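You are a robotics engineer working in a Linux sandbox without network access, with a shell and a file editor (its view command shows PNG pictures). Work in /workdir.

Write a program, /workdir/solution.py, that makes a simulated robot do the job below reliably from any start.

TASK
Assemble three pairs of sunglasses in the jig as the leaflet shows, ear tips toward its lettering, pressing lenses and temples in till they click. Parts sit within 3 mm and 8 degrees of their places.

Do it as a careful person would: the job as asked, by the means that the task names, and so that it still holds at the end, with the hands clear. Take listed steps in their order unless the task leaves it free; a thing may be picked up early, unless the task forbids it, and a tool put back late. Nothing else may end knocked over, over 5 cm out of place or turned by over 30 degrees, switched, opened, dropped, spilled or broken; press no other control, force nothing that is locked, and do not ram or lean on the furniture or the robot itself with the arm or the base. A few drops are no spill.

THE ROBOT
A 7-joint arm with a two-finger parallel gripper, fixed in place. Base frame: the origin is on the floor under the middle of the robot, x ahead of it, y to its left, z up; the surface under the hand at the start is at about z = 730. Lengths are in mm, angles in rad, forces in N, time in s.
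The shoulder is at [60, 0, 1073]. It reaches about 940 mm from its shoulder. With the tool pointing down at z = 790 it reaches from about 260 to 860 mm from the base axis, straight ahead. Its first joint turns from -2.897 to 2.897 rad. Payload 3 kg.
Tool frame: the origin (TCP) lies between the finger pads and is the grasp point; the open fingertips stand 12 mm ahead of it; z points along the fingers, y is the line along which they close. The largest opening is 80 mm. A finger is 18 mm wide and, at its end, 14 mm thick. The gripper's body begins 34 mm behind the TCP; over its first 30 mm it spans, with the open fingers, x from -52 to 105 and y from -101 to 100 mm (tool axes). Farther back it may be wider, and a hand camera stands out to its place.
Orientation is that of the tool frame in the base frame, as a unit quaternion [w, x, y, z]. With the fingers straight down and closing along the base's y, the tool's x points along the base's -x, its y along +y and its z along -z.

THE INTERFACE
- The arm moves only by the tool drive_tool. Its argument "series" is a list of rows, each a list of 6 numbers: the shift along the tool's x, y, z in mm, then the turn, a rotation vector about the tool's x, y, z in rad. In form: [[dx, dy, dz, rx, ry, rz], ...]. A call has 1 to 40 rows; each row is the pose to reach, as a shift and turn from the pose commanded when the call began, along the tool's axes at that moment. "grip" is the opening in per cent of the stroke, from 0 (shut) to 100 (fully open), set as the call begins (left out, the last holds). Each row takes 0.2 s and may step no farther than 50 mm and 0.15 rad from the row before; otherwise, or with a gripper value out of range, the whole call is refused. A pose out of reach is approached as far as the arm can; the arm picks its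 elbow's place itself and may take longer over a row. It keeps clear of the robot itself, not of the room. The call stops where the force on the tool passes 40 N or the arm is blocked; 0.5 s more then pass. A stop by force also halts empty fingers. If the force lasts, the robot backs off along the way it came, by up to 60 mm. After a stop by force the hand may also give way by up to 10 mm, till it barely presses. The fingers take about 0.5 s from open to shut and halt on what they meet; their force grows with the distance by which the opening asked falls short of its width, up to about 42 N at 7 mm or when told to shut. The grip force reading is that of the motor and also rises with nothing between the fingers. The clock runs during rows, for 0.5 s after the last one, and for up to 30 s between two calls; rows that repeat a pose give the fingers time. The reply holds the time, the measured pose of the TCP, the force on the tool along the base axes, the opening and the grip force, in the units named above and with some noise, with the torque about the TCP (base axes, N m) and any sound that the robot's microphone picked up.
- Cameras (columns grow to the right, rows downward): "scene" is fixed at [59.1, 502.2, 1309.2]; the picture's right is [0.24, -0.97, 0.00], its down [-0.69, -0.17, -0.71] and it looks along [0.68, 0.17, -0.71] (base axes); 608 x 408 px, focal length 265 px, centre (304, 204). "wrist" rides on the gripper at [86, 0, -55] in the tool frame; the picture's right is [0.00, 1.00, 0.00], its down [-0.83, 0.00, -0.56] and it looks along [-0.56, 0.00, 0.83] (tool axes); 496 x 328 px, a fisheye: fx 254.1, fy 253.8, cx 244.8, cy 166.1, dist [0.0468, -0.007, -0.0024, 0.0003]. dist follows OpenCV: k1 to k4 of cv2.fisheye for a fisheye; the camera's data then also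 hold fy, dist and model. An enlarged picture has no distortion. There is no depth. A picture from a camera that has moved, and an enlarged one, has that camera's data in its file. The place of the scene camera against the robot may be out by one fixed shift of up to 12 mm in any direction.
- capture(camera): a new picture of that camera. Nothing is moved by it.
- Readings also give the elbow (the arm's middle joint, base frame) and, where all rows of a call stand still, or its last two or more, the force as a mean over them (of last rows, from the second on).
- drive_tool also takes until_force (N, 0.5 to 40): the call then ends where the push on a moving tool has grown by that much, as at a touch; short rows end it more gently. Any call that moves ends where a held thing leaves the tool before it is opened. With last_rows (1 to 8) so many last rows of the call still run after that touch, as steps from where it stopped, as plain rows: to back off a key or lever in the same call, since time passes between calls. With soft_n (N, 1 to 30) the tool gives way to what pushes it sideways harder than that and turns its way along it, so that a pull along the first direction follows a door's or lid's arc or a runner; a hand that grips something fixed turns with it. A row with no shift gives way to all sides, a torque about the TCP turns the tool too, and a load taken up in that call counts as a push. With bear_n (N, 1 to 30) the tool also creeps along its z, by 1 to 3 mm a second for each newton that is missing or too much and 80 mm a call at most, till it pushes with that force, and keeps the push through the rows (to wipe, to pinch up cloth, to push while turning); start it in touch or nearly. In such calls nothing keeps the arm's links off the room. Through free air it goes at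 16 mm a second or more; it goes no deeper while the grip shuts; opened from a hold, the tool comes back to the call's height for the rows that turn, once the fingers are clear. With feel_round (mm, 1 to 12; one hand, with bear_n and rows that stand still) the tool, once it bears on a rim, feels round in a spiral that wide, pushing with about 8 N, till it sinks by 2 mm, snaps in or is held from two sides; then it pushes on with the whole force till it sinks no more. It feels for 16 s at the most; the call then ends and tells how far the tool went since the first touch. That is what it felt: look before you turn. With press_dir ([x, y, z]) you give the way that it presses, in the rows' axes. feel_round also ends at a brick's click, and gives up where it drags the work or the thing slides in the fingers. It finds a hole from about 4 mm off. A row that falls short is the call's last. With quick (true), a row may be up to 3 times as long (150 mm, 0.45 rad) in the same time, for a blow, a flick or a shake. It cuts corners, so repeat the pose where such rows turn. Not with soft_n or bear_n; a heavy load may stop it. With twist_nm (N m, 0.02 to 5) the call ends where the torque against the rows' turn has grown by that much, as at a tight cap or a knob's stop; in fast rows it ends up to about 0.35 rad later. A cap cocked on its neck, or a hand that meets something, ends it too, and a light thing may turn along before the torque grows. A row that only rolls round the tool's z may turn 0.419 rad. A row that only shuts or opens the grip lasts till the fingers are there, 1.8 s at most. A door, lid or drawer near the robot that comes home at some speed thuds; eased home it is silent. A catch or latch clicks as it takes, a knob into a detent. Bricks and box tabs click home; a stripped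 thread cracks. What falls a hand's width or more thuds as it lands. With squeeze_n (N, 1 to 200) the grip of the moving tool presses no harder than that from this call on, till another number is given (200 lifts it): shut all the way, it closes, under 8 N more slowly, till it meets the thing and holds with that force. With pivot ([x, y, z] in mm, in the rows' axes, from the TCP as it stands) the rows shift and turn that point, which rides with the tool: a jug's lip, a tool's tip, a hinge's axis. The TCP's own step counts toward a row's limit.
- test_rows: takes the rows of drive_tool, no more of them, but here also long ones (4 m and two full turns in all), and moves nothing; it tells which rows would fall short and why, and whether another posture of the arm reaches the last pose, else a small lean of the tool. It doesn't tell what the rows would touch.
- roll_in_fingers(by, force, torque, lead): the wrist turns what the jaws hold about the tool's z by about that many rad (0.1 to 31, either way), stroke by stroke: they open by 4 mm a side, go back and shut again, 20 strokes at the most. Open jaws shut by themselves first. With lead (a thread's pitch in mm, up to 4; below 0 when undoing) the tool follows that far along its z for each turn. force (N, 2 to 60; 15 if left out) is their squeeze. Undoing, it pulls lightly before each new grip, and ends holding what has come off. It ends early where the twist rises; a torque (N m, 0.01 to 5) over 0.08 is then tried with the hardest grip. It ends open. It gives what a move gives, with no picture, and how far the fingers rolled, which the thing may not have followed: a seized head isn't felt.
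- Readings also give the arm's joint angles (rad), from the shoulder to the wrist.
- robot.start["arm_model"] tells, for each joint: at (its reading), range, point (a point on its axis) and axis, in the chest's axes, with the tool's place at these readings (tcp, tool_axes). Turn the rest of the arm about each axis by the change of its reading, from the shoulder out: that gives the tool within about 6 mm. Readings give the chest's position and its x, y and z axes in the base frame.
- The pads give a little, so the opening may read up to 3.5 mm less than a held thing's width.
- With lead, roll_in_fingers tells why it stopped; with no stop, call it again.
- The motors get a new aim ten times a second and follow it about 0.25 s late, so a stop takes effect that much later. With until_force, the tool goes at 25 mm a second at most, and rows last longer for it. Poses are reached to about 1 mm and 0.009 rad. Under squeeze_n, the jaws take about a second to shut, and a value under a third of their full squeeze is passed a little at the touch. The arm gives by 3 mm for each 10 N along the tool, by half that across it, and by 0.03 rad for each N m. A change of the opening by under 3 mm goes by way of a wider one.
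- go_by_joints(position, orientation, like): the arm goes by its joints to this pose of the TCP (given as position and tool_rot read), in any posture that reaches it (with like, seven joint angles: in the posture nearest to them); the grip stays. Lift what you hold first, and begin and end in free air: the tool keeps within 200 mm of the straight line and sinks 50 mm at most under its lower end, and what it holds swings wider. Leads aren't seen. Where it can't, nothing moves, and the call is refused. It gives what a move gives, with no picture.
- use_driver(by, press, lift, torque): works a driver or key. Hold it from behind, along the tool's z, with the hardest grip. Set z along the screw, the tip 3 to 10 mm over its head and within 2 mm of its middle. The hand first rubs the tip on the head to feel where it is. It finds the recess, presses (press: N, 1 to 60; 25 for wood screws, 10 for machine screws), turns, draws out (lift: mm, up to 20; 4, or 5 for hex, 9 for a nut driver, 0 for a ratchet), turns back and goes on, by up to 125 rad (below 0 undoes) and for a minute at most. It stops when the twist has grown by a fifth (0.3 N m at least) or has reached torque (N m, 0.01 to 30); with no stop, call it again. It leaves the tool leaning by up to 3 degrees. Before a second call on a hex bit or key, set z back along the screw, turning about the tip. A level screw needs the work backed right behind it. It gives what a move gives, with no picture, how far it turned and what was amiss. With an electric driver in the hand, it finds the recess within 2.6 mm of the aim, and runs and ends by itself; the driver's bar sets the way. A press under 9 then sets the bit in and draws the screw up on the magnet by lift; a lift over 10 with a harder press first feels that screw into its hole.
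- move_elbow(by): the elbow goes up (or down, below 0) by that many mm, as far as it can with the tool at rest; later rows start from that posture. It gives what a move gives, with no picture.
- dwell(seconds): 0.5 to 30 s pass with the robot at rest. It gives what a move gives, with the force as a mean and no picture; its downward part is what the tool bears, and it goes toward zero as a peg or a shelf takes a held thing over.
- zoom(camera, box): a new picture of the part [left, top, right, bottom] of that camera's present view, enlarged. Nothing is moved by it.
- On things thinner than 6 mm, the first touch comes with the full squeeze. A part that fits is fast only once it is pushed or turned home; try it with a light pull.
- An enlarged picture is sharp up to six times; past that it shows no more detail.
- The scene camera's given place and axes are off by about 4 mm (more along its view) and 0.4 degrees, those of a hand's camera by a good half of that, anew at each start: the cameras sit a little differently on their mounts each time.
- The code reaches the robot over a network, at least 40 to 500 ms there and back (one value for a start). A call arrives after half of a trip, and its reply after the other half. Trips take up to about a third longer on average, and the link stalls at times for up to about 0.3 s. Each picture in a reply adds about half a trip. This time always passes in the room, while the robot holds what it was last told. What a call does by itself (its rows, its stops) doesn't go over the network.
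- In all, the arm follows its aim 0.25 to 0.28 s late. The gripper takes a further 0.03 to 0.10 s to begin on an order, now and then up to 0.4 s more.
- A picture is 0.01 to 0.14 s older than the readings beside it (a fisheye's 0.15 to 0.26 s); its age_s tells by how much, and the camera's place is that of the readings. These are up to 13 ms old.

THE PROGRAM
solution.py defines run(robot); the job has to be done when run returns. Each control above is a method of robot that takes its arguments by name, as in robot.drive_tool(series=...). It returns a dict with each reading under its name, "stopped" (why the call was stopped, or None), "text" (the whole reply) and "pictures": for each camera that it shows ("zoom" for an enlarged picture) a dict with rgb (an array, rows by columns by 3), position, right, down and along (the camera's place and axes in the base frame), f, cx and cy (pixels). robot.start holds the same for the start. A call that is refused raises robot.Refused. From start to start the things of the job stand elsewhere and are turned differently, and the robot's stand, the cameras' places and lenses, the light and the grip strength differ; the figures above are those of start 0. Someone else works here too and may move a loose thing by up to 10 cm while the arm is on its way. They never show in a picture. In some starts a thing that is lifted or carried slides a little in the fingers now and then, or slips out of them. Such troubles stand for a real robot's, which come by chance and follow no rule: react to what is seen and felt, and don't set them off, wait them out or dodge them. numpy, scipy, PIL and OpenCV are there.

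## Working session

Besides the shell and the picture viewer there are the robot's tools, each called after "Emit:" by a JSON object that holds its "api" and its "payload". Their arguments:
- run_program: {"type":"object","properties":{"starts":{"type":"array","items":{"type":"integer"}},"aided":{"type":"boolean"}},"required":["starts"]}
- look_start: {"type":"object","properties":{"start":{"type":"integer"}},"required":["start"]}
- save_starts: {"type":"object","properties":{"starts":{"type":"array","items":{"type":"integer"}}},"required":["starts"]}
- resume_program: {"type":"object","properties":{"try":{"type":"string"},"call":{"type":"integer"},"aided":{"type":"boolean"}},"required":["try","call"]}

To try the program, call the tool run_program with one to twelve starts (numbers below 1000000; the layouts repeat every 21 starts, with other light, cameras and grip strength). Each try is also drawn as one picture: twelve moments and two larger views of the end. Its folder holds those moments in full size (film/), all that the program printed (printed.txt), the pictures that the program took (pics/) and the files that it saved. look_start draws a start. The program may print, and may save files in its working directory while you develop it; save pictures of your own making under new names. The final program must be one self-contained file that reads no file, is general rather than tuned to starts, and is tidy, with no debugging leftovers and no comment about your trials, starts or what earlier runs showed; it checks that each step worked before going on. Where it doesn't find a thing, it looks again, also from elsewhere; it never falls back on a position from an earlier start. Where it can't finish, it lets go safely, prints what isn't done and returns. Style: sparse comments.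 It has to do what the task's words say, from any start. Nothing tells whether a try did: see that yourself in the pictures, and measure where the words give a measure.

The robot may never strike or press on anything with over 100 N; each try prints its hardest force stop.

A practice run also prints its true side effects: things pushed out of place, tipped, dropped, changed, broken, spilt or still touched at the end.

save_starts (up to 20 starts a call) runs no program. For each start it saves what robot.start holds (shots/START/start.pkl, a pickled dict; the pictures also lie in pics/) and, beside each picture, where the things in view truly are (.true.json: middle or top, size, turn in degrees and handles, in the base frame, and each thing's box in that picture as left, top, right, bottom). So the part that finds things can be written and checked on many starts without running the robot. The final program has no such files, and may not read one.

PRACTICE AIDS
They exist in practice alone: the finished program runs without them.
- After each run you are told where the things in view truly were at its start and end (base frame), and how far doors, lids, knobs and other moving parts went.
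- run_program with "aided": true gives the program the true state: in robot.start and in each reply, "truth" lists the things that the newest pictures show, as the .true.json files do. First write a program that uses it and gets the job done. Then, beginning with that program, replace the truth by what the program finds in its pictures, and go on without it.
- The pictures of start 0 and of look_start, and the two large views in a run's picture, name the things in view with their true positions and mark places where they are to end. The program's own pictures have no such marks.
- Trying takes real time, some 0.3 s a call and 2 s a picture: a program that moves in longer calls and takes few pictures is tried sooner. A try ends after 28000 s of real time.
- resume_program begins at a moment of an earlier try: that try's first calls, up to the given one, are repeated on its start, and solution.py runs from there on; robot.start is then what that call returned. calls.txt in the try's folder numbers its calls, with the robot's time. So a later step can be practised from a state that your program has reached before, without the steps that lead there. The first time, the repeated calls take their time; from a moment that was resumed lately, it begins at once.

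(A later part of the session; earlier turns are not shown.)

Emit:
{"api": "run_program", "payload": {"starts": [2,3,5,8,9,11,14,16,17,19], "aided": true}}

```text
start 2: the program ran to its end; ended at 1955 s after 1301 calls; force stops 0; side effects: none; picture: runs/014_start2/film.png
truly, at the start (base frame, mm): black frame front middle [715.0, 279.0, 750.0], turned 138.0 degrees; red frame front middle [729.0, 67.0, 750.0], turned 104.0 degrees; blue frame front middle [675.0, 473.0, 750.0], turned -26.0 degrees; square sun lens middle [516.0, 423.0, 754.0], turned -87.0 degrees; square sun lens middle [529.0, 184.0, 754.0], turned -87.0 degrees; round sun lens middle [512.0, 503.0, 754.0], turned -87.0 degrees; round sun lens middle [524.0, 263.0, 754.0], turned -87.0 degrees; oval sun lens middle [520.0, 343.0, 754.0], turned -87.0 degrees; oval sun lens middle [533.0, 104.0, 754.0], turned -87.0 degrees; black temple middle [823.0, 305.0, 804.0], turned -90.0 degrees; black temple middle [823.0, 125.0, 804.0], turned -90.0 degrees; red temple middle [823.0, 425.0, 804.0], turned -90.0 degrees; red temple middle [823.0, 185.0, 804.0], turned -90.0 degrees; blue temple middle [823.0, 365.0, 804.0], turned -90.0 degrees; blue temple middle [823.0, 245.0, 804.0], turned -90.0 degrees; green bottle middle [580.0, -70.0, 768.0], turned -95.0 degrees
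truly, at the end (base frame, mm): black frame front middle [660.0, 455.0, 748.0], turned -90.0 degrees; red frame front middle [661.0, 275.0, 748.0], turned -90.0 degrees; blue frame front middle [660.0, 95.0, 748.0], turned -90.0 degrees; square sun lens middle [660.0, 421.0, 746.0], turned -90.0 degrees; square sun lens middle [660.0, 490.0, 746.0], turned -90.0 degrees; round sun lens middle [661.0, 310.0, 746.0], turned -87.0 degrees; round sun lens middle [661.0, 241.0, 746.0], turned -87.0 degrees; oval sun lens middle [660.0, 61.0, 746.0], turned 90.0 degrees; oval sun lens middle [414.0, 115.0, 732.0], turned -90.0 degrees; black temple middle [823.0, 305.0, 804.0], turned -90.0 degrees; black temple middle [823.0, 125.0, 804.0], turned -90.0 degrees; red temple middle [823.0, 425.0, 804.0], turned -90.0 degrees; red temple middle [823.0, 185.0, 804.0], turned -90.0 degrees; blue temple middle [823.0, 365.0, 804.0], turned -90.0 degrees; blue temple middle [823.0, 245.0, 804.0], turned -90.0 degrees; lens board middle [522.0, 303.0, 741.0], turned -87.0 degrees
red frame front: it is not where it was
Not fitted: orange lens, black temple, black temple, red temple, red temple, blue temple, blue temple

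start 3: the program ran to its end; ended at 1642 s after 1209 calls; force stops 0; side effects: none; picture: runs/014_start3/film.png
truly, at the start (base frame, mm): black frame front middle [662.0, 138.0, 748.0], turned -69.0 degrees; red frame front middle [665.0, -34.0, 748.0], turned 107.0 degrees; blue frame front middle [755.0, 443.0, 745.0], turned 57.0 degrees; square sun lens middle [531.0, 291.0, 754.0], turned -102.0 degrees; square sun lens middle [479.0, 56.0, 754.0], turned -102.0 degrees; round sun lens middle [548.0, 369.0, 754.0], turned -102.0 degrees; round sun lens middle [496.0, 134.0, 754.0], turned -102.0 degrees; oval sun lens middle [514.0, 212.0, 754.0], turned -102.0 degrees; oval sun lens middle [462.0, -22.0, 754.0], turned -102.0 degrees; black temple middle [817.0, 172.0, 804.0], turned -92.0 degrees; black temple middle [810.0, -8.0, 804.0], turned -92.0 degrees; red temple middle [822.0, 292.0, 804.0], turned -92.0 degrees; red temple middle [812.0, 52.0, 804.0], turned -92.0 degrees; blue temple middle [819.0, 232.0, 804.0], turned -92.0 degrees; blue temple middle [815.0, 112.0, 804.0], turned -92.0 degrees; lens board middle [505.0, 173.0, 741.0], turned -102.0 degrees
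truly, at the end (base frame, mm): black frame front middle [660.0, 355.0, 748.0], turned -90.0 degrees; red frame front middle [415.0, 255.0, 736.0], turned 90.0 degrees; blue frame front middle [415.0, 416.0, 736.0], turned 0.0 degrees; square sun lens middle [531.0, 291.0, 754.0], turned -102.0 degrees; square sun lens middle [479.0, 56.0, 754.0], turned -102.0 degrees; round sun lens middle [548.0, 369.0, 754.0], turned -102.0 degrees; round sun lens middle [496.0, 134.0, 754.0], turned -102.0 degrees; oval sun lens middle [514.0, 212.0, 754.0], turned -102.0 degrees; oval sun lens middle [462.0, -22.0, 754.0], turned -102.0 degrees; black temple middle [810.0, -8.0, 804.0], turned -92.0 degrees; mirror sign middle [467.0, 633.0, 784.0], turned 0.0 degrees; stepped cheek middle [485.0, 670.0, 787.0], turned -90.0 degrees; panel holder middle [459.0, 670.0, 740.0], turned -90.0 degrees; lens board middle [505.0, 173.0, 741.0], turned -102.0 degrees; forked post middle [312.0, 642.0, 804.0], turned -90.0 degrees; forked post middle [312.0, 698.0, 804.0], turned -90.0 degrees
red frame front: stopped in row 4: the held thing left the tool
Not fitted: red frame front, blue frame front, green lens, green lens, grey lens, grey lens, orange lens, orange lens, black temple, black temple, red temple, red temple, blue temple, blue temple

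start 5: the program ran to its end; ended at 804 s after 647 calls; force stops 0; side effects: none; picture: runs/014_start5/film.png
truly, at the start (base frame, mm): black frame front middle [725.0, 178.0, 745.0], turned 96.0 degrees; red frame front middle [787.0, -82.0, 749.0], turned 5.0 degrees; blue frame front middle [756.0, 344.0, 750.0], turned -88.0 degrees; square sun lens middle [524.0, 265.0, 754.0], turned -96.0 degrees; square sun lens middle [501.0, 27.0, 754.0], turned -96.0 degrees; round sun lens middle [532.0, 345.0, 754.0], turned -96.0 degrees; round sun lens middle [509.0, 106.0, 754.0], turned -96.0 degrees; oval sun lens middle [517.0, 186.0, 754.0], turned -96.0 degrees; oval sun lens middle [493.0, -53.0, 754.0], turned -96.0 degrees; black temple middle [823.0, 205.0, 804.0], turned -90.0 degrees; black temple middle [823.0, 25.0, 804.0], turned -90.0 degrees; red temple middle [823.0, 325.0, 804.0], turned -90.0 degrees; red temple middle [823.0, 85.0, 804.0], turned -90.0 degrees; blue temple middle [823.0, 265.0, 804.0], turned -90.0 degrees; blue temple middle [823.0, 145.0, 804.0], turned -90.0 degrees; forked post middle [312.0, 642.0, 804.0], turned -90.0 degrees
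truly, at the end (base frame, mm): black frame front middle [660.0, 355.0, 748.0], turned -90.0 degrees; red frame front middle [660.0, 175.0, 748.0], turned -90.0 degrees; blue frame front middle [660.0, -5.0, 748.0], turned -90.0 degrees; square sun lens middle [660.0, 390.0, 746.0], turned -90.0 degrees; square sun lens middle [660.0, 321.0, 746.0], turned -90.0 degrees; round sun lens middle [660.0, 210.0, 746.0], turned -94.0 degrees; round sun lens middle [660.0, 141.0, 746.0], turned -93.0 degrees; oval sun lens middle [660.0, 30.0, 746.0], turned -89.0 degrees; oval sun lens middle [660.0, -39.0, 746.0], turned -89.0 degrees; black temple middle [658.0, 287.0, 817.0], turned -90.0 degrees; black temple middle [658.0, 424.0, 817.0], turned -90.0 degrees; red temple middle [658.0, 244.0, 817.0], turned -90.0 degrees; red temple middle [658.0, 107.0, 817.0], turned -90.0 degrees; blue temple middle [658.0, 64.0, 817.0], turned -90.0 degrees; blue temple middle [659.0, -73.0, 817.0], turned -90.0 degrees; pink bottle middle [620.0, -230.0, 768.0], turned -81.0 degrees
All three pairs are assembled.

start 8: the program ran to its end; ended at 1036 s after 802 calls; force stops 1, the hardest at 40 N; side effects: none; picture: runs/014_start8/film.png
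truly, at the start (base frame, mm): black frame front middle [713.0, 192.0, 750.0], turned 106.0 degrees; red frame front middle [799.0, 11.0, 745.0], turned 14.0 degrees; blue frame front middle [716.0, 494.0, 751.0], turned 79.0 degrees; square sun lens middle [500.0, 405.0, 754.0], turned -80.0 degrees; square sun lens middle [542.0, 169.0, 754.0], turned -80.0 degrees; round sun lens middle [486.0, 484.0, 754.0], turned -80.0 degrees; round sun lens middle [528.0, 248.0, 754.0], turned -80.0 degrees; oval sun lens middle [514.0, 326.0, 754.0], turned -80.0 degrees; oval sun lens middle [556.0, 90.0, 754.0], turned -80.0 degrees; black temple middle [810.0, 321.0, 804.0], turned -91.0 degrees; black temple middle [808.0, 141.0, 804.0], turned -91.0 degrees; red temple middle [812.0, 441.0, 804.0], turned -91.0 degrees; red temple middle [809.0, 201.0, 804.0], turned -91.0 degrees; blue temple middle [811.0, 381.0, 804.0], turned -91.0 degrees; blue temple middle [810.0, 261.0, 804.0], turned -91.0 degrees; green bottle middle [580.0, -70.0, 768.0], turned -95.0 degrees
truly, at the end (base frame, mm): black frame front middle [659.0, 455.0, 748.0], turned -90.0 degrees; red frame front middle [659.0, 276.0, 748.0], turned -90.0 degrees; blue frame front middle [660.0, 96.0, 748.0], turned -90.0 degrees; square sun lens middle [659.0, 490.0, 746.0], turned -90.0 degrees; square sun lens middle [659.0, 421.0, 746.0], turned -91.0 degrees; round sun lens middle [659.0, 310.0, 746.0], turned -79.0 degrees; round sun lens middle [659.0, 241.0, 746.0], turned -79.0 degrees; oval sun lens middle [660.0, 130.0, 746.0], turned -90.0 degrees; oval sun lens middle [660.0, 61.0, 746.0], turned -90.0 degrees; black temple middle [658.0, 524.0, 817.0], turned -90.0 degrees; black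 temple middle [658.0, 387.0, 817.0], turned -90.0 degrees; red temple middle [658.0, 344.0, 817.0], turned -90.0 degrees; red temple middle [658.0, 207.0, 817.0], turned -90.0 degrees; blue temple middle [659.0, 164.0, 817.0], turned -91.0 degrees; blue temple middle [658.0, 27.0, 817.0], turned -90.0 degrees; green cap middle [570.0, -220.0, 742.0], turned 90.0 degrees
Not fitted: black temple

start 9: the program ran to its end; ended at 727 s after 630 calls; force stops 0; side effects: none; picture: runs/014_start9/film.png
truly, at the start (base frame, mm): black frame front middle [639.0, 57.0, 748.0], turned -107.0 degrees; red frame front middle [783.0, -168.0, 746.0], turned -60.0 degrees; blue frame front middle [657.0, 395.0, 748.0], turned -64.0 degrees; square sun lens middle [520.0, 278.0, 754.0], turned -93.0 degrees; square sun lens middle [507.0, 39.0, 754.0], turned -93.0 degrees; round sun lens middle [525.0, 358.0, 754.0], turned -93.0 degrees; round sun lens middle [511.0, 119.0, 754.0], turned -93.0 degrees; oval sun lens middle [516.0, 198.0, 754.0], turned -93.0 degrees; oval sun lens middle [502.0, -41.0, 754.0], turned -93.0 degrees; black temple middle [823.0, 155.0, 804.0], turned -90.0 degrees; black temple middle [823.0, -25.0, 804.0], turned -90.0 degrees; red temple middle [823.0, 275.0, 804.0], turned -90.0 degrees; red temple middle [823.0, 35.0, 804.0], turned -90.0 degrees; blue temple middle [823.0, 215.0, 804.0], turned -90.0 degrees; blue temple middle [823.0, 95.0, 804.0], turned -90.0 degrees; green bottle middle [580.0, -220.0, 768.0], turned -95.0 degrees
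truly, at the end (base frame, mm): black frame front middle [660.0, 305.0, 748.0], turned -90.0 degrees; red frame front middle [660.0, 125.0, 748.0], turned -90.0 degrees; blue frame front middle [660.0, -55.0, 748.0], turned -90.0 degrees; square sun lens middle [660.0, 340.0, 746.0], turned -90.0 degrees; square sun lens middle [660.0, 271.0, 746.0], turned -90.0 degrees; round sun lens middle [660.0, 160.0, 746.0], turned -93.0 degrees; round sun lens middle [660.0, 91.0, 746.0], turned -94.0 degrees; oval sun lens middle [660.0, -89.0, 746.0], turned 90.0 degrees; oval sun lens middle [660.0, -20.0, 746.0], turned -90.0 degrees; black temple middle [658.0, 237.0, 817.0], turned -90.0 degrees; black temple middle [658.0, 374.0, 817.0], turned -90.0 degrees; red temple middle [658.0, 194.0, 817.0], turned -90.0 degrees; red temple middle [658.0, 57.0, 817.0], turned -90.0 degrees; blue temple middle [658.0, 14.0, 817.0], turned -90.0 degrees; blue temple middle [658.0, -123.0, 817.0], turned -90.0 degrees; pink bottle middle [620.0, -280.0, 768.0], turned -81.0 degrees
All three pairs are assembled.

start 11: the program ran to its end; ended at 1166 s after 935 calls; force stops 0; side effects: none; picture: runs/014_start11/film.png
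truly, at the start (base frame, mm): black frame front middle [644.0, 376.0, 748.0], turned 109.0 degrees; red frame front middle [760.0, -74.0, 749.0], turned 103.0 degrees; blue frame front middle [752.0, 306.0, 750.0], turned 93.0 degrees; square sun lens middle [529.0, 313.0, 754.0], turned -87.0 degrees; square sun lens middle [540.0, 74.0, 754.0], turned -87.0 degrees; round sun lens middle [525.0, 393.0, 754.0], turned -87.0 degrees; round sun lens middle [537.0, 153.0, 754.0], turned -87.0 degrees; oval sun lens middle [533.0, 233.0, 754.0], turned -87.0 degrees; oval sun lens middle [544.0, -6.0, 754.0], turned -87.0 degrees; black temple middle [828.0, 212.0, 804.0], turned -90.0 degrees; black temple middle [830.0, 32.0, 804.0], turned -90.0 degrees; red temple middle [827.0, 332.0, 804.0], turned -90.0 degrees; red temple middle [829.0, 92.0, 804.0], turned -90.0 degrees; blue temple middle [828.0, 272.0, 804.0], turned -90.0 degrees; blue temple middle [829.0, 152.0, 804.0], turned -90.0 degrees; green bottle middle [580.0, -170.0, 768.0], turned -95.0 degrees
truly, at the end (base frame, mm): black frame front middle [660.0, 355.0, 748.0], turned -90.0 degrees; red frame front middle [660.0, 175.0, 748.0], turned -90.0 degrees; blue frame front middle [660.0, -5.0, 748.0], turned -90.0 degrees; square sun lens middle [660.0, 390.0, 746.0], turned -90.0 degrees; square sun lens middle [660.0, 321.0, 746.0], turned -90.0 degrees; round sun lens middle [660.0, 209.0, 746.0], turned -86.0 degrees; round sun lens middle [660.0, 140.0, 746.0], turned -86.0 degrees; oval sun lens middle [660.0, 29.0, 746.0], turned -90.0 degrees; oval sun lens middle [660.0, -40.0, 746.0], turned -90.0 degrees; black temple middle [658.0, 424.0, 817.0], turned -90.0 degrees; black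 temple middle [658.0, 287.0, 817.0], turned -90.0 degrees; red temple middle [658.0, 243.0, 817.0], turned -90.0 degrees; red temple middle [658.0, 106.0, 817.0], turned -89.0 degrees; blue temple middle [832.0, 284.0, 780.0], turned -72.0 degrees; blue temple middle [658.0, 63.0, 817.0], turned -90.0 degrees; pink bottle middle [620.0, -230.0, 768.0], turned -81.0 degrees
blue temple: it did not go into its hinge
Not fitted: blue temple

start 14: the program ran to its end; ended at 705 s after 642 calls; force stops 1, the hardest at 40 N; side effects: none; picture: runs/014_start14/film.png
truly, at the start (base frame, mm): black frame front middle [671.0, 108.0, 749.0], turned 171.0 degrees; red frame front middle [769.0, -137.0, 746.0], turned -175.0 degrees; blue frame front middle [675.0, 325.0, 748.0], turned 57.0 degrees; square sun lens middle [543.0, 225.0, 754.0], turned -90.0 degrees; square sun lens middle [543.0, -15.0, 754.0], turned -90.0 degrees; round sun lens middle [544.0, 305.0, 754.0], turned -90.0 degrees; round sun lens middle [543.0, 65.0, 754.0], turned -90.0 degrees; oval sun lens middle [543.0, 145.0, 754.0], turned -90.0 degrees; oval sun lens middle [543.0, -95.0, 754.0], turned -90.0 degrees; black temple middle [806.0, 122.0, 804.0], turned -90.0 degrees; black temple middle [805.0, -58.0, 804.0], turned -90.0 degrees; red temple middle [807.0, 242.0, 804.0], turned -90.0 degrees; red temple middle [805.0, 2.0, 804.0], turned -90.0 degrees; blue temple middle [806.0, 182.0, 804.0], turned -90.0 degrees; blue temple middle [806.0, 62.0, 804.0], turned -90.0 degrees; lens board middle [543.0, 105.0, 741.0], turned -90.0 degrees
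truly, at the end (base frame, mm): black frame front middle [660.0, 306.0, 748.0], turned -90.0 degrees; red frame front middle [660.0, 126.0, 748.0], turned -90.0 degrees; blue frame front middle [660.0, -54.0, 748.0], turned -90.0 degrees; square sun lens middle [660.0, 340.0, 746.0], turned -90.0 degrees; square sun lens middle [660.0, 271.0, 746.0], turned -90.0 degrees; round sun lens middle [660.0, 160.0, 746.0], turned -90.0 degrees; round sun lens middle [660.0, 91.0, 746.0], turned -92.0 degrees; oval sun lens middle [660.0, -20.0, 746.0], turned -90.0 degrees; oval sun lens middle [660.0, -89.0, 746.0], turned -90.0 degrees; black temple middle [658.0, 237.0, 817.0], turned -90.0 degrees; red temple middle [658.0, 194.0, 817.0], turned -90.0 degrees; red temple middle [658.0, 57.0, 817.0], turned -90.0 degrees; blue temple middle [658.0, 14.0, 817.0], turned -90.0 degrees; blue temple middle [658.0, -123.0, 817.0], turned -90.0 degrees; pink bottle middle [620.0, -280.0, 768.0], turned -81.0 degrees; green bottle middle [580.0, -220.0, 768.0], turned -95.0 degrees
All three pairs are assembled.

start 16: the program ran to its end; ended at 963 s after 691 calls; force stops 1, the hardest at 40 N; side effects: none; picture: runs/014_start16/film.png
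truly, at the start (base frame, mm): black frame front middle [763.0, 218.0, 750.0], turned -91.0 degrees; red frame front middle [721.0, -7.0, 750.0], turned -33.0 degrees; blue frame front middle [700.0, 444.0, 747.0], turned 76.0 degrees; square sun lens middle [515.0, 317.0, 754.0], turned -93.0 degrees; square sun lens middle [502.0, 77.0, 754.0], turned -93.0 degrees; round sun lens middle [519.0, 396.0, 754.0], turned -93.0 degrees; round sun lens middle [506.0, 157.0, 754.0], turned -93.0 degrees; oval sun lens middle [511.0, 237.0, 754.0], turned -93.0 degrees; oval sun lens middle [498.0, -3.0, 754.0], turned -93.0 degrees; black temple middle [823.0, 255.0, 804.0], turned -90.0 degrees; red temple middle [823.0, 375.0, 804.0], turned -90.0 degrees; red temple middle [823.0, 135.0, 804.0], turned -90.0 degrees; blue temple middle [823.0, 315.0, 804.0], turned -90.0 degrees; blue temple middle [823.0, 195.0, 804.0], turned -90.0 degrees; lens board middle [508.0, 197.0, 741.0], turned -93.0 degrees; forked post middle [312.0, 692.0, 804.0], turned -90.0 degrees
truly, at the end (base frame, mm): black frame front middle [660.0, 405.0, 748.0], turned -90.0 degrees; red frame front middle [660.0, 225.0, 748.0], turned -90.0 degrees; blue frame front middle [660.0, 45.0, 748.0], turned -90.0 degrees; square sun lens middle [660.0, 440.0, 746.0], turned -90.0 degrees; square sun lens middle [660.0, 371.0, 746.0], turned -90.0 degrees; round sun lens middle [660.0, 260.0, 746.0], turned -93.0 degrees; round sun lens middle [660.0, 191.0, 746.0], turned -93.0 degrees; oval sun lens middle [660.0, 79.0, 746.0], turned -90.0 degrees; oval sun lens middle [660.0, 10.0, 746.0], turned -90.0 degrees; black temple middle [658.0, 474.0, 817.0], turned -90.0 degrees; black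 temple middle [658.0, 337.0, 817.0], turned -90.0 degrees; red temple middle [658.0, 294.0, 817.0], turned -90.0 degrees; red temple middle [658.0, 157.0, 817.0], turned -90.0 degrees; blue temple middle [658.0, 113.0, 817.0], turned -90.0 degrees; blue temple middle [658.0, -24.0, 817.0], turned -90.0 degrees; pink bottle middle [620.0, -180.0, 768.0], turned -81.0 degrees
All three pairs are assembled.

start 17: the program ran to its end; ended at 1028 s after 694 calls; force stops 0; side effects: none; picture: runs/014_start17/film.png
truly, at the start (base frame, mm): black frame front middle [676.0, 211.0, 750.0], turned -5.0 degrees; red frame front middle [710.0, -9.0, 750.0], turned 131.0 degrees; blue frame front middle [699.0, 462.0, 747.0], turned -96.0 degrees; square sun lens middle [523.0, 404.0, 754.0], turned -91.0 degrees; square sun lens middle [518.0, 164.0, 754.0], turned -91.0 degrees; round sun lens middle [524.0, 484.0, 754.0], turned -91.0 degrees; round sun lens middle [520.0, 244.0, 754.0], turned -91.0 degrees; oval sun lens middle [521.0, 324.0, 754.0], turned -91.0 degrees; oval sun lens middle [517.0, 84.0, 754.0], turned -91.0 degrees; black temple middle [819.0, 276.0, 804.0], turned -92.0 degrees; black temple middle [812.0, 96.0, 804.0], turned -92.0 degrees; red temple middle [823.0, 396.0, 804.0], turned -92.0 degrees; red temple middle [814.0, 156.0, 804.0], turned -92.0 degrees; blue temple middle [821.0, 336.0, 804.0], turned -92.0 degrees; blue temple middle [817.0, 216.0, 804.0], turned -92.0 degrees; lens board middle [520.0, 284.0, 741.0], turned -91.0 degrees
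truly, at the end (base frame, mm): black frame front middle [660.0, 405.0, 748.0], turned -90.0 degrees; red frame front middle [660.0, 226.0, 748.0], turned -90.0 degrees; blue frame front middle [660.0, 46.0, 748.0], turned -90.0 degrees; square sun lens middle [660.0, 371.0, 746.0], turned -90.0 degrees; square sun lens middle [660.0, 440.0, 746.0], turned -90.0 degrees; round sun lens middle [660.0, 260.0, 746.0], turned -93.0 degrees; oval sun lens middle [521.0, 324.0, 754.0], turned -91.0 degrees; oval sun lens middle [517.0, 84.0, 754.0], turned -91.0 degrees; black temple middle [819.0, 276.0, 804.0], turned -92.0 degrees; black temple middle [812.0, 96.0, 804.0], turned -92.0 degrees; red temple middle [823.0, 396.0, 804.0], turned -92.0 degrees; red temple middle [814.0, 156.0, 804.0], turned -92.0 degrees; blue temple middle [821.0, 336.0, 804.0], turned -92.0 degrees; blue temple middle [817.0, 216.0, 804.0], turned -92.0 degrees; pink bottle middle [620.0, -180.0, 768.0], turned -81.0 degrees; green cap middle [570.0, -270.0, 742.0], turned 90.0 degrees
blue frame front: stopped in row 8: the held thing left the tool
red frame front: it can't be made out in the fingers
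grey lens: no way to grasp it
grey lens: stopped in row 10: the held thing left the tool
grey lens: no way to grasp it
grey lens: no way to grasp it
grey lens: no way to grasp it
Not fitted: grey lens, orange lens, orange lens, black temple, black temple, red temple, red temple, blue temple, blue temple

start 19: the program ran to its end; ended at 825 s after 666 calls; force stops 0; side effects: none; picture: runs/014_start19/film.png
truly, at the start (base frame, mm): black frame front middle [751.0, 209.0, 750.0], turned -90.0 degrees; red frame front middle [620.0, 136.0, 748.0], turned -90.0 degrees; blue frame front middle [745.0, 469.0, 748.0], turned -168.0 degrees; square sun lens middle [536.0, 412.0, 754.0], turned -97.0 degrees; square sun lens middle [507.0, 173.0, 754.0], turned -97.0 degrees; round sun lens middle [546.0, 491.0, 754.0], turned -97.0 degrees; round sun lens middle [517.0, 253.0, 754.0], turned -97.0 degrees; oval sun lens middle [526.0, 332.0, 754.0], turned -97.0 degrees; oval sun lens middle [497.0, 94.0, 754.0], turned -97.0 degrees; black temple middle [816.0, 249.0, 804.0], turned -88.0 degrees; black temple middle [822.0, 70.0, 804.0], turned -88.0 degrees; red temple middle [811.0, 369.0, 804.0], turned -88.0 degrees; red temple middle [820.0, 130.0, 804.0], turned -88.0 degrees; blue temple middle [813.0, 309.0, 804.0], turned -88.0 degrees; blue temple middle [818.0, 190.0, 804.0], turned -88.0 degrees; green bottle middle [580.0, -120.0, 768.0], turned -95.0 degrees
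truly, at the end (base frame, mm): black frame front middle [660.0, 405.0, 748.0], turned -90.0 degrees; red frame front middle [660.0, 225.0, 748.0], turned -90.0 degrees; blue frame front middle [660.0, 45.0, 748.0], turned -90.0 degrees; square sun lens middle [660.0, 440.0, 746.0], turned -89.0 degrees; square sun lens middle [660.0, 371.0, 746.0], turned -90.0 degrees; round sun lens middle [660.0, 260.0, 746.0], turned -95.0 degrees; round sun lens middle [660.0, 191.0, 746.0], turned -95.0 degrees; oval sun lens middle [660.0, 11.0, 746.0], turned 90.0 degrees; oval sun lens middle [660.0, 80.0, 746.0], turned -90.0 degrees; black temple middle [658.0, 474.0, 817.0], turned -90.0 degrees; black temple middle [658.0, 337.0, 817.0], turned -90.0 degrees; red temple middle [658.0, 294.0, 817.0], turned -91.0 degrees; red temple middle [658.0, 157.0, 817.0], turned -90.0 degrees; blue temple middle [659.0, 114.0, 817.0], turned -90.0 degrees; blue temple middle [658.0, -24.0, 817.0], turned -90.0 degrees; pink bottle middle [620.0, -180.0, 768.0], turned -81.0 degrees
All three pairs are assembled.
```

```bash
cd /workdir; wc -l src/*.py; cat src/a_geo.py src/b_vis.py
```

```text
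  169 src/a_geo.py
  252 src/b_vis.py
  145 src/c_arm.py
  186 src/d_parts.py
  326 src/e_job.py
 1078 total
"""Assemble three pairs of sunglasses: frame fronts into the jig, then lenses, then temples."""
from collections import namedtuple
from itertools import product

import cv2
import numpy as np
from numpy.linalg import inv, norm
from scipy.ndimage import gaussian_filter1d, maximum_filter
from scipy.spatial import cKDTree
from scipy.spatial.transform import Rotation

# Part axes: x along the frame's width, y away from the jig's lettering, z up. Angles in degrees.
TABLE = 730.0
JIG_SIZE = (550.0, 80.0, 12.0)
STATIONS = {"black": (-180, 6.2, 0), "red": (0, 6.2, 0), "blue": (180, 6.2, 0)}
RIMS = {"black": (26, 21, 3.2), "red": (24, 24, 2.0), "blue": (26, 18, 2.2)}
LENS_TINTS = {"black": "green", "red": "grey", "blue": "orange"}
EYE, RIM_WALL, RIM_TOP, LEDGE = 34.5, 3.2, 4.8, 1.5
HINGE = np.array([68.7, 9.0, 13.0])
LENS_THICK, POST_TOP = 4.0, 22.0
TEMPLE_THICK, PEG, RACK_FLOOR = 3.8, 7.0, 6.0
# Cuts across a temple, from its foot up: y and z of the inner edge, then of the outer edge.
TEMPLE_CUTS = np.array([[-3.9, 7.3, 3.9, 7.3], [-3.35, 40, 3.35, 40], [-2.4, 95.5, 2.4, 95.5],
                        [-5.6, 105, -0.4, 107.9], [-12.9, 117.9, -7.3, 122], [-21.2, 128.4, -16.9, 134.4],
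                        [-24.5, 132.6, -23.5, 137.1]])
FINGERTIP = 12.3
SHOULDER = np.array([60.0, 0.0, 1073.0])
DOWN = np.diag([-1.0, 1.0, -1.0, 1.0])


# ---------------------------------------------------------------- poses

def pose(position=(0, 0, 0), axes=np.eye(3)):
    T = np.eye(4)
    T[:3, :3], T[:3, 3] = axes, position
    return T


def shift(x=0.0, y=0.0, z=0.0):
    return pose((x, y, z))


def turn(x=0.0, y=0.0, z=0.0):
    return pose(axes=Rotation.from_rotvec([x, y, z], degrees=True).as_matrix())


def from_row(row):
    return pose(row[:3], Rotation.from_rotvec(row[3:]).as_matrix())


def to_row(T):
    return np.r_[T[:3, 3], Rotation.from_matrix(T[:3, :3]).as_rotvec()]


def carry(T, points):
    return np.asarray(points, float) @ T[:3, :3].T + T[:3, 3]


def apart(A, B):
    """Distance and angle between two poses."""
    row = to_row(inv(A) @ B)
    return norm(row[:3]), np.degrees(norm(row[3:]))


def near(A, B, distance, angle):
    d, a = apart(A, B)
    return d <= distance and a <= angle


def yaw_of(T):
    return np.degrees(np.arctan2(T[1, 0] - T[0, 1], T[0, 0] + T[1, 1]))


def tilt_of(T):
    return np.degrees(np.arccos(np.clip(T[2, 2], -1, 1)))


def levelled(T):
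    return pose(T[:3, 3]) @ turn(z=yaw_of(T))


def wrapped(angle, period=360):
    return (angle + period / 2) % period - period / 2


# ---------------------------------------------------------------- shapes

class Shape:
    """A union of convex pieces, the tint that sets it off, and the height above which its outline shows."""

    def __init__(self, pieces, tint, floor=-np.inf):
        self.points = np.vstack(pieces)
        self.cuts = np.cumsum([len(p) for p in pieces])[:-1]
        self.tint, self.floor = tint, floor
        tops_first = self.points[np.argsort(-self.points[:, 2])]
        self.sparse = tops_first[np.unique(tops_first // 3, axis=0, return_index=True)[1]]
        self.lo, self.hi = self.points.min(0), self.points.max(0)
        self.middle, self.radius = (self.lo + self.hi) / 2, (self.hi - self.lo).max() / 2

    def fill(self, pixels, size):
        mask = np.zeros(size, np.uint8)
        fixed = np.round(pixels.clip(-3e4, 3e4) * 16).astype(np.int32)
        for piece in np.split(fixed, self.cuts):
            cv2.fillConvexPoly(mask, cv2.convexHull(piece), 1, shift=4)
        return mask


def loft(a, b, count=12):
    return np.linspace(a, b, count).reshape(-1, 3)


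def block(lo, hi, count=6):
    corners = np.stack(np.meshgrid(*zip(lo, hi), indexing="ij"), -1).astype(float)
    return np.vstack([loft(corners.take(0, k), corners.take(1, k), count) for k in range(3)])


def contour(colour, grow, z):
    a, b, n = RIMS[colour]
    t = np.linspace(0, 2 * np.pi, 48, endpoint=False)
    r = (abs(np.cos(t)) ** n + abs(np.sin(t)) ** n) ** (-1 / n)
    return np.c_[(a + grow) * r * np.cos(t), (b + grow) * r * np.sin(t), np.full(48, z)]


def frame_shape(colour, glazed):
    wall = [(0, 0), (RIM_WALL - 0.9, 0), (RIM_WALL, 0.9), (RIM_WALL, RIM_TOP - 0.6),
            (RIM_WALL - 0.6, RIM_TOP), (0.5, RIM_TOP), (0, RIM_TOP - 0.5)]
    ledge = [(0, 0), (-1.7, 0), (-2, 0.3), (-2, LEDGE), (0, LEDGE)]
    half = []
    for profile in (wall, ledge):
        rings = np.array([contour(colour, *p) for p in profile]) + [EYE, 0, 0]
        half += [rings[:, [i - 1, i]].reshape(-1, 3) for i in range(48)]
    a = RIMS[colour][0]
    half += [block(HINGE - [3.75, 5.35, 13], HINGE + [3.75, 5.35, -0.2]),
             block((EYE + a - 1, 6.4, 0), (HINGE[0], 11.6, 4.2)),
             block((0, 5.1, 0), (EYE - a, 10.4, 4.1))]
    if glazed:
        half.append(np.vstack([contour(colour, 1, z) for z in (0, RIM_TOP)]) + [EYE, 0, 0])
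    return Shape(half + [p * [-1, 1, 1] for p in half], colour)


def lens_shape(colour):
    profile = [(-1.3, 0), (-0.5, 0.9), (-0.5, LENS_THICK)]
    return Shape([np.vstack([contour(colour, *p) for p in profile])], LENS_TINTS[colour])


def temple_shape(colour, floor):
    cuts = []
    for inner, outer in TEMPLE_CUTS.reshape(-1, 2, 2):
        cuts.append([[side * (TEMPLE_THICK / 2 - inset), *(inner + t * (outer - inner))]
                     for side in (-1, 1) for t, inset in ((0, 0.45), (0.07, 0), (0.93, 0), (1, 0.45))])
    return Shape([loft(a, b, 20) for a, b in zip(cuts, cuts[1:])], colour, floor)


def pin_shape():
    pins = [((73, 3, -1), (79, 15, 5)), ((66.5, -3, -1), (72.5, 3, 5)), ((66.5, 15, -1), (72.5, 21, 5))]
    half = [np.vstack([block(lo + cut, hi - cut, 3) for cut in 0.8 * (1 - np.eye(3))]) for lo, hi in pins]
    return Shape(half + [p * [-1, 1, 1] for p in half], "black")


def finger_shape(opening):
    y = opening / 2
    root = np.array([[x, y + d, -9] for x in (-10, 10) for d in (8, 15.5)])
    half = [block((-9.5, y - 0.3, -10), (9.5, y + 14.5, 12)), loft(root, root * [1.2, 1, 1] + [0, 24, -26], 2)]
    return Shape(half + [p * [1, -1, 1] for p in half] + [block((-30, -100, -60), (28, 100, -35))], None)


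PINS = pin_shape()
JIG = Shape([block((-274.8, -39.8, -12), (274.8, 39.8, -0.3), 200)], "white", -1)


# ---------------------------------------------------------------- pictures

def tinted(rgb, tint):
    """A measure that rises from the background to a part of this tint, whatever the light."""
    r, g, b = np.moveaxis(np.log(rgb + 12), -1, 0)
    if tint == "red":
        return r - g - (g - b).clip(0)
    if tint == "black":
        return -np.maximum(r, b)
    if tint == "grey":
        return b - 2 * g - 2 * abs(r - g)
    return {"blue": b - r, "green": 2 * (g - r), "orange": r - b, "white": b}[tint]


def camera_pose(picture):
    axes = np.array([picture["right"], picture["down"], picture["along"]]).T
    return pose(picture["position"], Rotation.from_matrix(axes).as_matrix())


class Mount:
    """The wrist camera in the tool frame: as given, and the measured error of that."""

    def __init__(self, given):
        self.given, self.error = given, np.eye(4)


class View:
    """An enlarged wrist picture."""

    def __init__(self, picture, mount, opening):
        self.rgb = np.asarray(picture["rgb"], np.float32)
        self.size = np.array(self.rgb.shape[1::-1])
        self.f, self.centre = picture["f"], np.array([picture["cx"], picture["cy"]]) - 0.5
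        self.given, self.mount = camera_pose(picture), mount
        self.tool = self.given @ inv(mount.given)
        fingers = finger_shape(opening)
        self.clear = 1 - fingers.fill(self.project(carry(self.tool, fingers.points)), self.rgb.shape[:2])
        self.clear[:3] = self.clear[-3:] = self.clear[:, :3] = self.clear[:, -3:] = 0

    @property
    def camera(self):
        return self.given @ self.mount.error

    def project(self, points):
        q = carry(inv(self.camera), points)
        return self.centre + self.f * q[..., :2] / q[..., 2:].clip(1)

    def ground(self, pixels=None, z=TABLE):
        """Where the rays through some pixels, or through the middle, reach a height."""
        offsets = np.zeros((1, 2)) if pixels is None else pixels - self.centre
        rays = np.c_[offsets / self.f, np.ones(len(offsets))] @ self.camera[:3, :3].T
        return self.camera[:3, 3] + rays * ((z - self.camera[2, 3]) / rays[:, 2])[:, None]

    def homography(self, z, scale):
        (cx, cy), f = self.centre * scale, self.f * scale
        return [[f, 0, cx], [0, f, cy], [0, 0, 1]] @ (inv(self.camera) @ shift(z=z))[:3, [0, 1, 3]]

    def sample(self, grid):
        """Colours at a grid of points, and which of them the picture shows."""
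        uv = self.project(grid).astype(np.float32)
        return (cv2.remap(self.rgb, uv, None, cv2.INTER_LINEAR, borderMode=cv2.BORDER_REPLICATE),
                cv2.remap(self.clear, uv, None, cv2.INTER_NEAREST) > 0)

    def shows(self, point):
        return self.sample(np.reshape(point, (1, 1, 3)))[1].all()

    def outline(self, shape, T):
        """Visible silhouette of a shape: points in its own frame, and outward normals in the picture."""
        M = inv(self.camera) @ T
        uv = self.project(carry(T, shape.points))
        lo, hi = np.maximum(uv.min(0) - 3, -5), np.minimum(uv.max(0) + 3, self.size + 5)
        fine, loops = 4, []
        if (hi - lo).min() > 8:
            mask = shape.fill((uv - lo) * fine, ((hi - lo) * fine).astype(int)[::-1])
            loops = cv2.findContours(mask, cv2.RETR_LIST, cv2.CHAIN_APPROX_NONE)[0]
            loops = [c[:, 0].astype(float) for c in loops if len(c) > 60]
        if not loops:
            return np.zeros((0, 3)), np.zeros((0, 2))
        at = np.vstack([gaussian_filter1d(c, 3, 0, mode="wrap")[::4 * fine] for c in loops]) / fine + lo
        way = np.vstack([gaussian_filter1d(c, 6, 0, order=1, mode="wrap")[::4 * fine] for c in loops])
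        u, v = np.round(at).astype(int).clip(0, self.size - 1).T
        at, way = at[self.clear[v, u] > 0], way[self.clear[v, u] > 0]
        depth = carry(M, shape.points)[cKDTree(uv).query(at)[1], 2:]
        points = carry(inv(M), np.c_[(at - self.centre) / self.f * depth, depth])
        normals = way[:, ::-1] * [-1, 1] / (norm(way, axis=1, keepdims=True) + 1e-9)
        return points[points[:, 2] > shape.floor], normals[points[:, 2] > shape.floor]

    def edges(self, at, normals, tint, reach):
        """Distance in pixels along each normal to the best edge, and that edge's weight."""
        s = np.arange(-reach - 4, reach + 4.1, 0.5)
        across = normals[:, ::-1] * [-1, 1]
        lines = [((at + k * across)[:, None] + s[:, None] * normals[:, None]).astype(np.float32) for k in (-1, 0, 1)]
        rgb = np.mean([cv2.remap(self.rgb, p, None, cv2.INTER_LINEAR, borderMode=cv2.BORDER_REPLICATE)
                       for p in lines], 0)
        fall = -2 * gaussian_filter1d(tinted(rgb, tint), 2, 1, order=1)
        step = norm(gaussian_filter1d(rgb, 1.6, 1, order=1), axis=2)
        merit = np.sqrt(fall.clip(0) * step) * np.exp(-0.5 * (s / reach) ** 2) * (abs(s) <= reach)
        k, i = np.arange(len(at)), merit.argmax(1).clip(4, len(s) - 5)
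        weight = (fall[k, i] / 0.04).clip(0, 1)
        i += step[k[:, None], i[:, None] + np.arange(-2, 3)].argmax(1) - 2
        a, b, c = step[k, i - 1], step[k, i], step[k, i + 1]
        return s[i] + 0.25 * ((a - c) / np.minimum(a - 2 * b + c, -1e-6)).clip(-1, 1), weight


def mismatch(view, shape, T, reach):
    """Edge offsets and weights of a posed shape, with their slopes in part pose and camera pose."""
    points, normals = view.outline(shape, T)
    if not len(points):
        return np.zeros(0), np.zeros(0), np.zeros((0, 6)), np.zeros((0, 6))
    offset, weight = view.edges(view.project(carry(T, points)), normals, shape.tint, reach)
    M = inv(view.camera) @ T
    q = carry(M, points)
    g = view.f / q[:, 2:] * np.c_[normals, -(normals * q[:, :2]).sum(1) / q[:, 2]]
    h = g @ M[:3, :3]
    return offset, weight, np.c_[h, np.cross(points, h)], -np.c_[g, np.cross(q, g)]


def robust_step(J, offset, weight, reach, drift, slack):
    prior, step = 1 / slack ** 2, np.zeros(J.shape[1])
    for _ in range(5):
        w = weight / (1 + ((J @ step - offset) / (reach / 4)) ** 2) / reach ** 2
        step = np.linalg.solve(J.T @ (J * w[:, None]) + np.diag(prior), J.T @ (w * offset) - prior * drift)
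    return step


def in_radians(slack):
    return np.r_[slack[:3], np.radians(slack[3:])]


def fit(shape, guess, views, slack, reaches=(20, 12, 7, 4, 3, 3)):
    """Pose that lays the shape's outline on the pictures' edges, and the share of it that matches."""
    T, slack = guess, in_radians(slack)
    for reach in reaches:
        offset, weight, J, _ = map(np.concatenate, zip(*(mismatch(v, shape, T, reach) for v in views)))
        if len(offset) < 15:
            return T, 0.0
        step = robust_step(J, offset, weight, reach, to_row(inv(guess) @ T), slack)
        T = T @ from_row(step)
    return T, match(shape, T, views)


def match(shape, T, views):
    offset, weight, J, _ = map(np.concatenate, zip(*(mismatch(v, shape, T, 6) for v in views)))
    if len(offset) < 15:
        return 0.0
    allowed = 0.8 + 0.25 * norm(J[:, :3], axis=1)
    return float(np.mean(weight * np.exp(-0.5 * (offset / allowed) ** 4)))


def calibrate(mount, sightings):
    """Refine the camera mount from parts (shape, pose, slack, views) seen from several sides."""
    guesses = [s[1] for s in sightings]
    poses = list(guesses)
    slack = np.concatenate([in_radians((3, 3, 3, 0.3, 0.3, 0.3))] + [in_radians(s[2]) for s in sightings])
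    for reach in (25, 25, 15, 10, 6, 4, 3, 3):
        rows = []
        for k, (shape, _, _, views) in enumerate(sightings):
            for view in views:
                offset, weight, by_part, by_camera = mismatch(view, shape, poses[k], reach)
                J = np.zeros((len(offset), len(slack)))
                J[:, :6], J[:, 6 * k + 6:6 * k + 12] = by_camera, by_part
                rows.append((J, offset, weight))
        drift = np.concatenate([to_row(mount.error)] + [to_row(inv(g) @ T) for g, T in zip(guesses, poses)])
        step = robust_step(*map(np.concatenate, zip(*rows)), reach, drift, slack).reshape(-1, 6)
        mount.error = mount.error @ from_row(step[0])
        poses = [T @ from_row(s) for T, s in zip(poses, step[1:])]
    return poses


def plane(xs, ys, z):
    return np.stack(np.broadcast_arrays(xs[:, None], ys[None], float(z)), -1)


def peaks(score, count):
    tops = np.argwhere((score == maximum_filter(score, 12)) & (score > 0))
    return tops[np.argsort(-score[tuple(tops.T)])[:count]]


def spot(shape, views, z, lies, cell=2.0, count=3):
    """Rough poses, best first, at which the shape may lie at height z in one of the given attitudes."""
    xs, ys = np.arange(200, 980, cell), np.arange(-800, 800, cell)
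    i, j = np.nonzero(np.any([v.sample(plane(xs[::8], ys[::8], z))[1] for v in views], 0))
    if len(i) < 20:
        return []
    xs, ys = xs[8 * i.min():8 * i.max() + 2], ys[8 * j.min():8 * j.max() + 2]
    flow, seen = 0, 0
    for view in views:
        rgb, shown = view.sample(plane(xs, ys, z))
        slope = np.array(np.gradient(cv2.GaussianBlur(tinted(rgb, shape.tint), None, 1.0)))
        flow, seen = flow + slope * shown / (norm(slope, axis=0) + 0.04), seen + shown
    flow /= np.maximum(seen, 1)
    inflow = -(np.gradient(flow[0], axis=0) + np.gradient(flow[1], axis=1)).astype(np.float32)
    best, which = np.full(inflow.shape, -1.0), np.zeros(inflow.shape, int)
    for k, lie in enumerate(lies):
        flat = carry(lie, shape.points - shape.middle)[:, :2] / cell
        half = abs(flat).max(0).astype(int) + 4
        fine = shape.fill((flat + half + 0.5)[:, ::-1] * 4 - 0.5, 4 * (2 * half + 1)).astype(np.float32)
        stamp = cv2.GaussianBlur(cv2.resize(fine, None, fx=0.25, fy=0.25, interpolation=cv2.INTER_AREA), None, 0.7)
        stamp /= np.hypot(*np.gradient(stamp)).sum()
        score = cv2.filter2D(inflow, -1, stamp, borderType=cv2.BORDER_CONSTANT)
        which[score > best] = k
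        best = np.maximum(best, score)
    return [shift(xs[i], ys[j], z) @ lies[which[i, j]] @ pose(-shape.middle) for i, j in peaks(best, count)]


def spot_upright(tint, views, line, cell=2.0, count=4):
    """Shifts over the table, best first, that lay a line of points on a thin thing of this tint."""
    votes = 0
    for view in views:
        level = tinted(view.rgb, tint)
        ridge = (cv2.GaussianBlur(level, None, 2.5) - cv2.GaussianBlur(level, None, 8)).clip(-0.15, 0.15) * view.clear
        for x, y, z in line:
            cells = [[0, cell, x], [cell, 0, y - 800], [0, 0, 1]]
            votes += cv2.warpPerspective(ridge, view.homography(z, 1) @ cells, (int(1600 / cell), int(980 / cell)),
                                         flags=cv2.INTER_LINEAR | cv2.WARP_INVERSE_MAP)
    return [shift(i * cell, j * cell - 800) for i, j in peaks(votes, count)]


def relief(views):
    """Points on whatever stands above the table, found by matching the views plane by plane."""
    heights = np.arange(TABLE - 12, TABLE + 160, 4)
    details = []
    for view in views:
        level = cv2.pyrDown(np.log(view.rgb + 12))
        detail = level - cv2.GaussianBlur(level, None, 3)
        details.append(np.where(view.clear[::2, ::2, None], detail, np.nan))
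    mix, points = np.ones((1, 3)), []
    for view, detail in zip(views, details):
        texture = cv2.blur(cv2.transform(np.nan_to_num(abs(detail)), mix), (7, 7))
        others = sorted(zip(views, details), key=lambda o: norm(o[0].ground() - view.ground()))[1:7]
        costs = []
        for z in heights:
            back, total, count = inv(view.homography(z, 0.5)), 0.8, 1.0
            for other, its_detail in others:
                warped = cv2.warpPerspective(its_detail, other.homography(z, 0.5) @ back, texture.shape[::-1],
                                             flags=cv2.INTER_LINEAR | cv2.WARP_INVERSE_MAP, borderValue=np.nan)
                gap = cv2.transform(cv2.absdiff(warped, detail), mix)
                gap = cv2.sepFilter2D(gap, -1, np.full(7, 1 / 7), np.full(7, 1 / 7)) / (texture + 0.01)
                shown = gap == gap
                total, count = total + np.fmin(gap, 1) * shown, count + shown.astype(np.float32)
            costs.append(total / count)
        costs = np.array(costs)
        best, least = costs.argmin(0), costs.min(0)
        rival = np.where(abs(np.arange(len(heights))[:, None, None] - best) > 3, costs, 1).min(0)
        edge = abs(detail).sum(2) > np.maximum(texture, 0.15)
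        v, u = np.nonzero(edge & (least < 0.66) & (least < rival - 0.15) & (heights[best] > TABLE + 6))
        points.append(view.ground(2 * np.c_[u, v], heights[best[v, u]]))
    source = np.repeat(np.arange(len(views)), [len(p) for p in points])
    points = np.vstack(points)
    confirmed = [cKDTree(points[source != k]).query(points[source == k], [3])[0][:, 0] < 5 for k in range(len(views))]
    return np.unique(np.round(points[np.concatenate(confirmed)] / [3, 3, 1]), axis=0) * [3, 3, 1]
```

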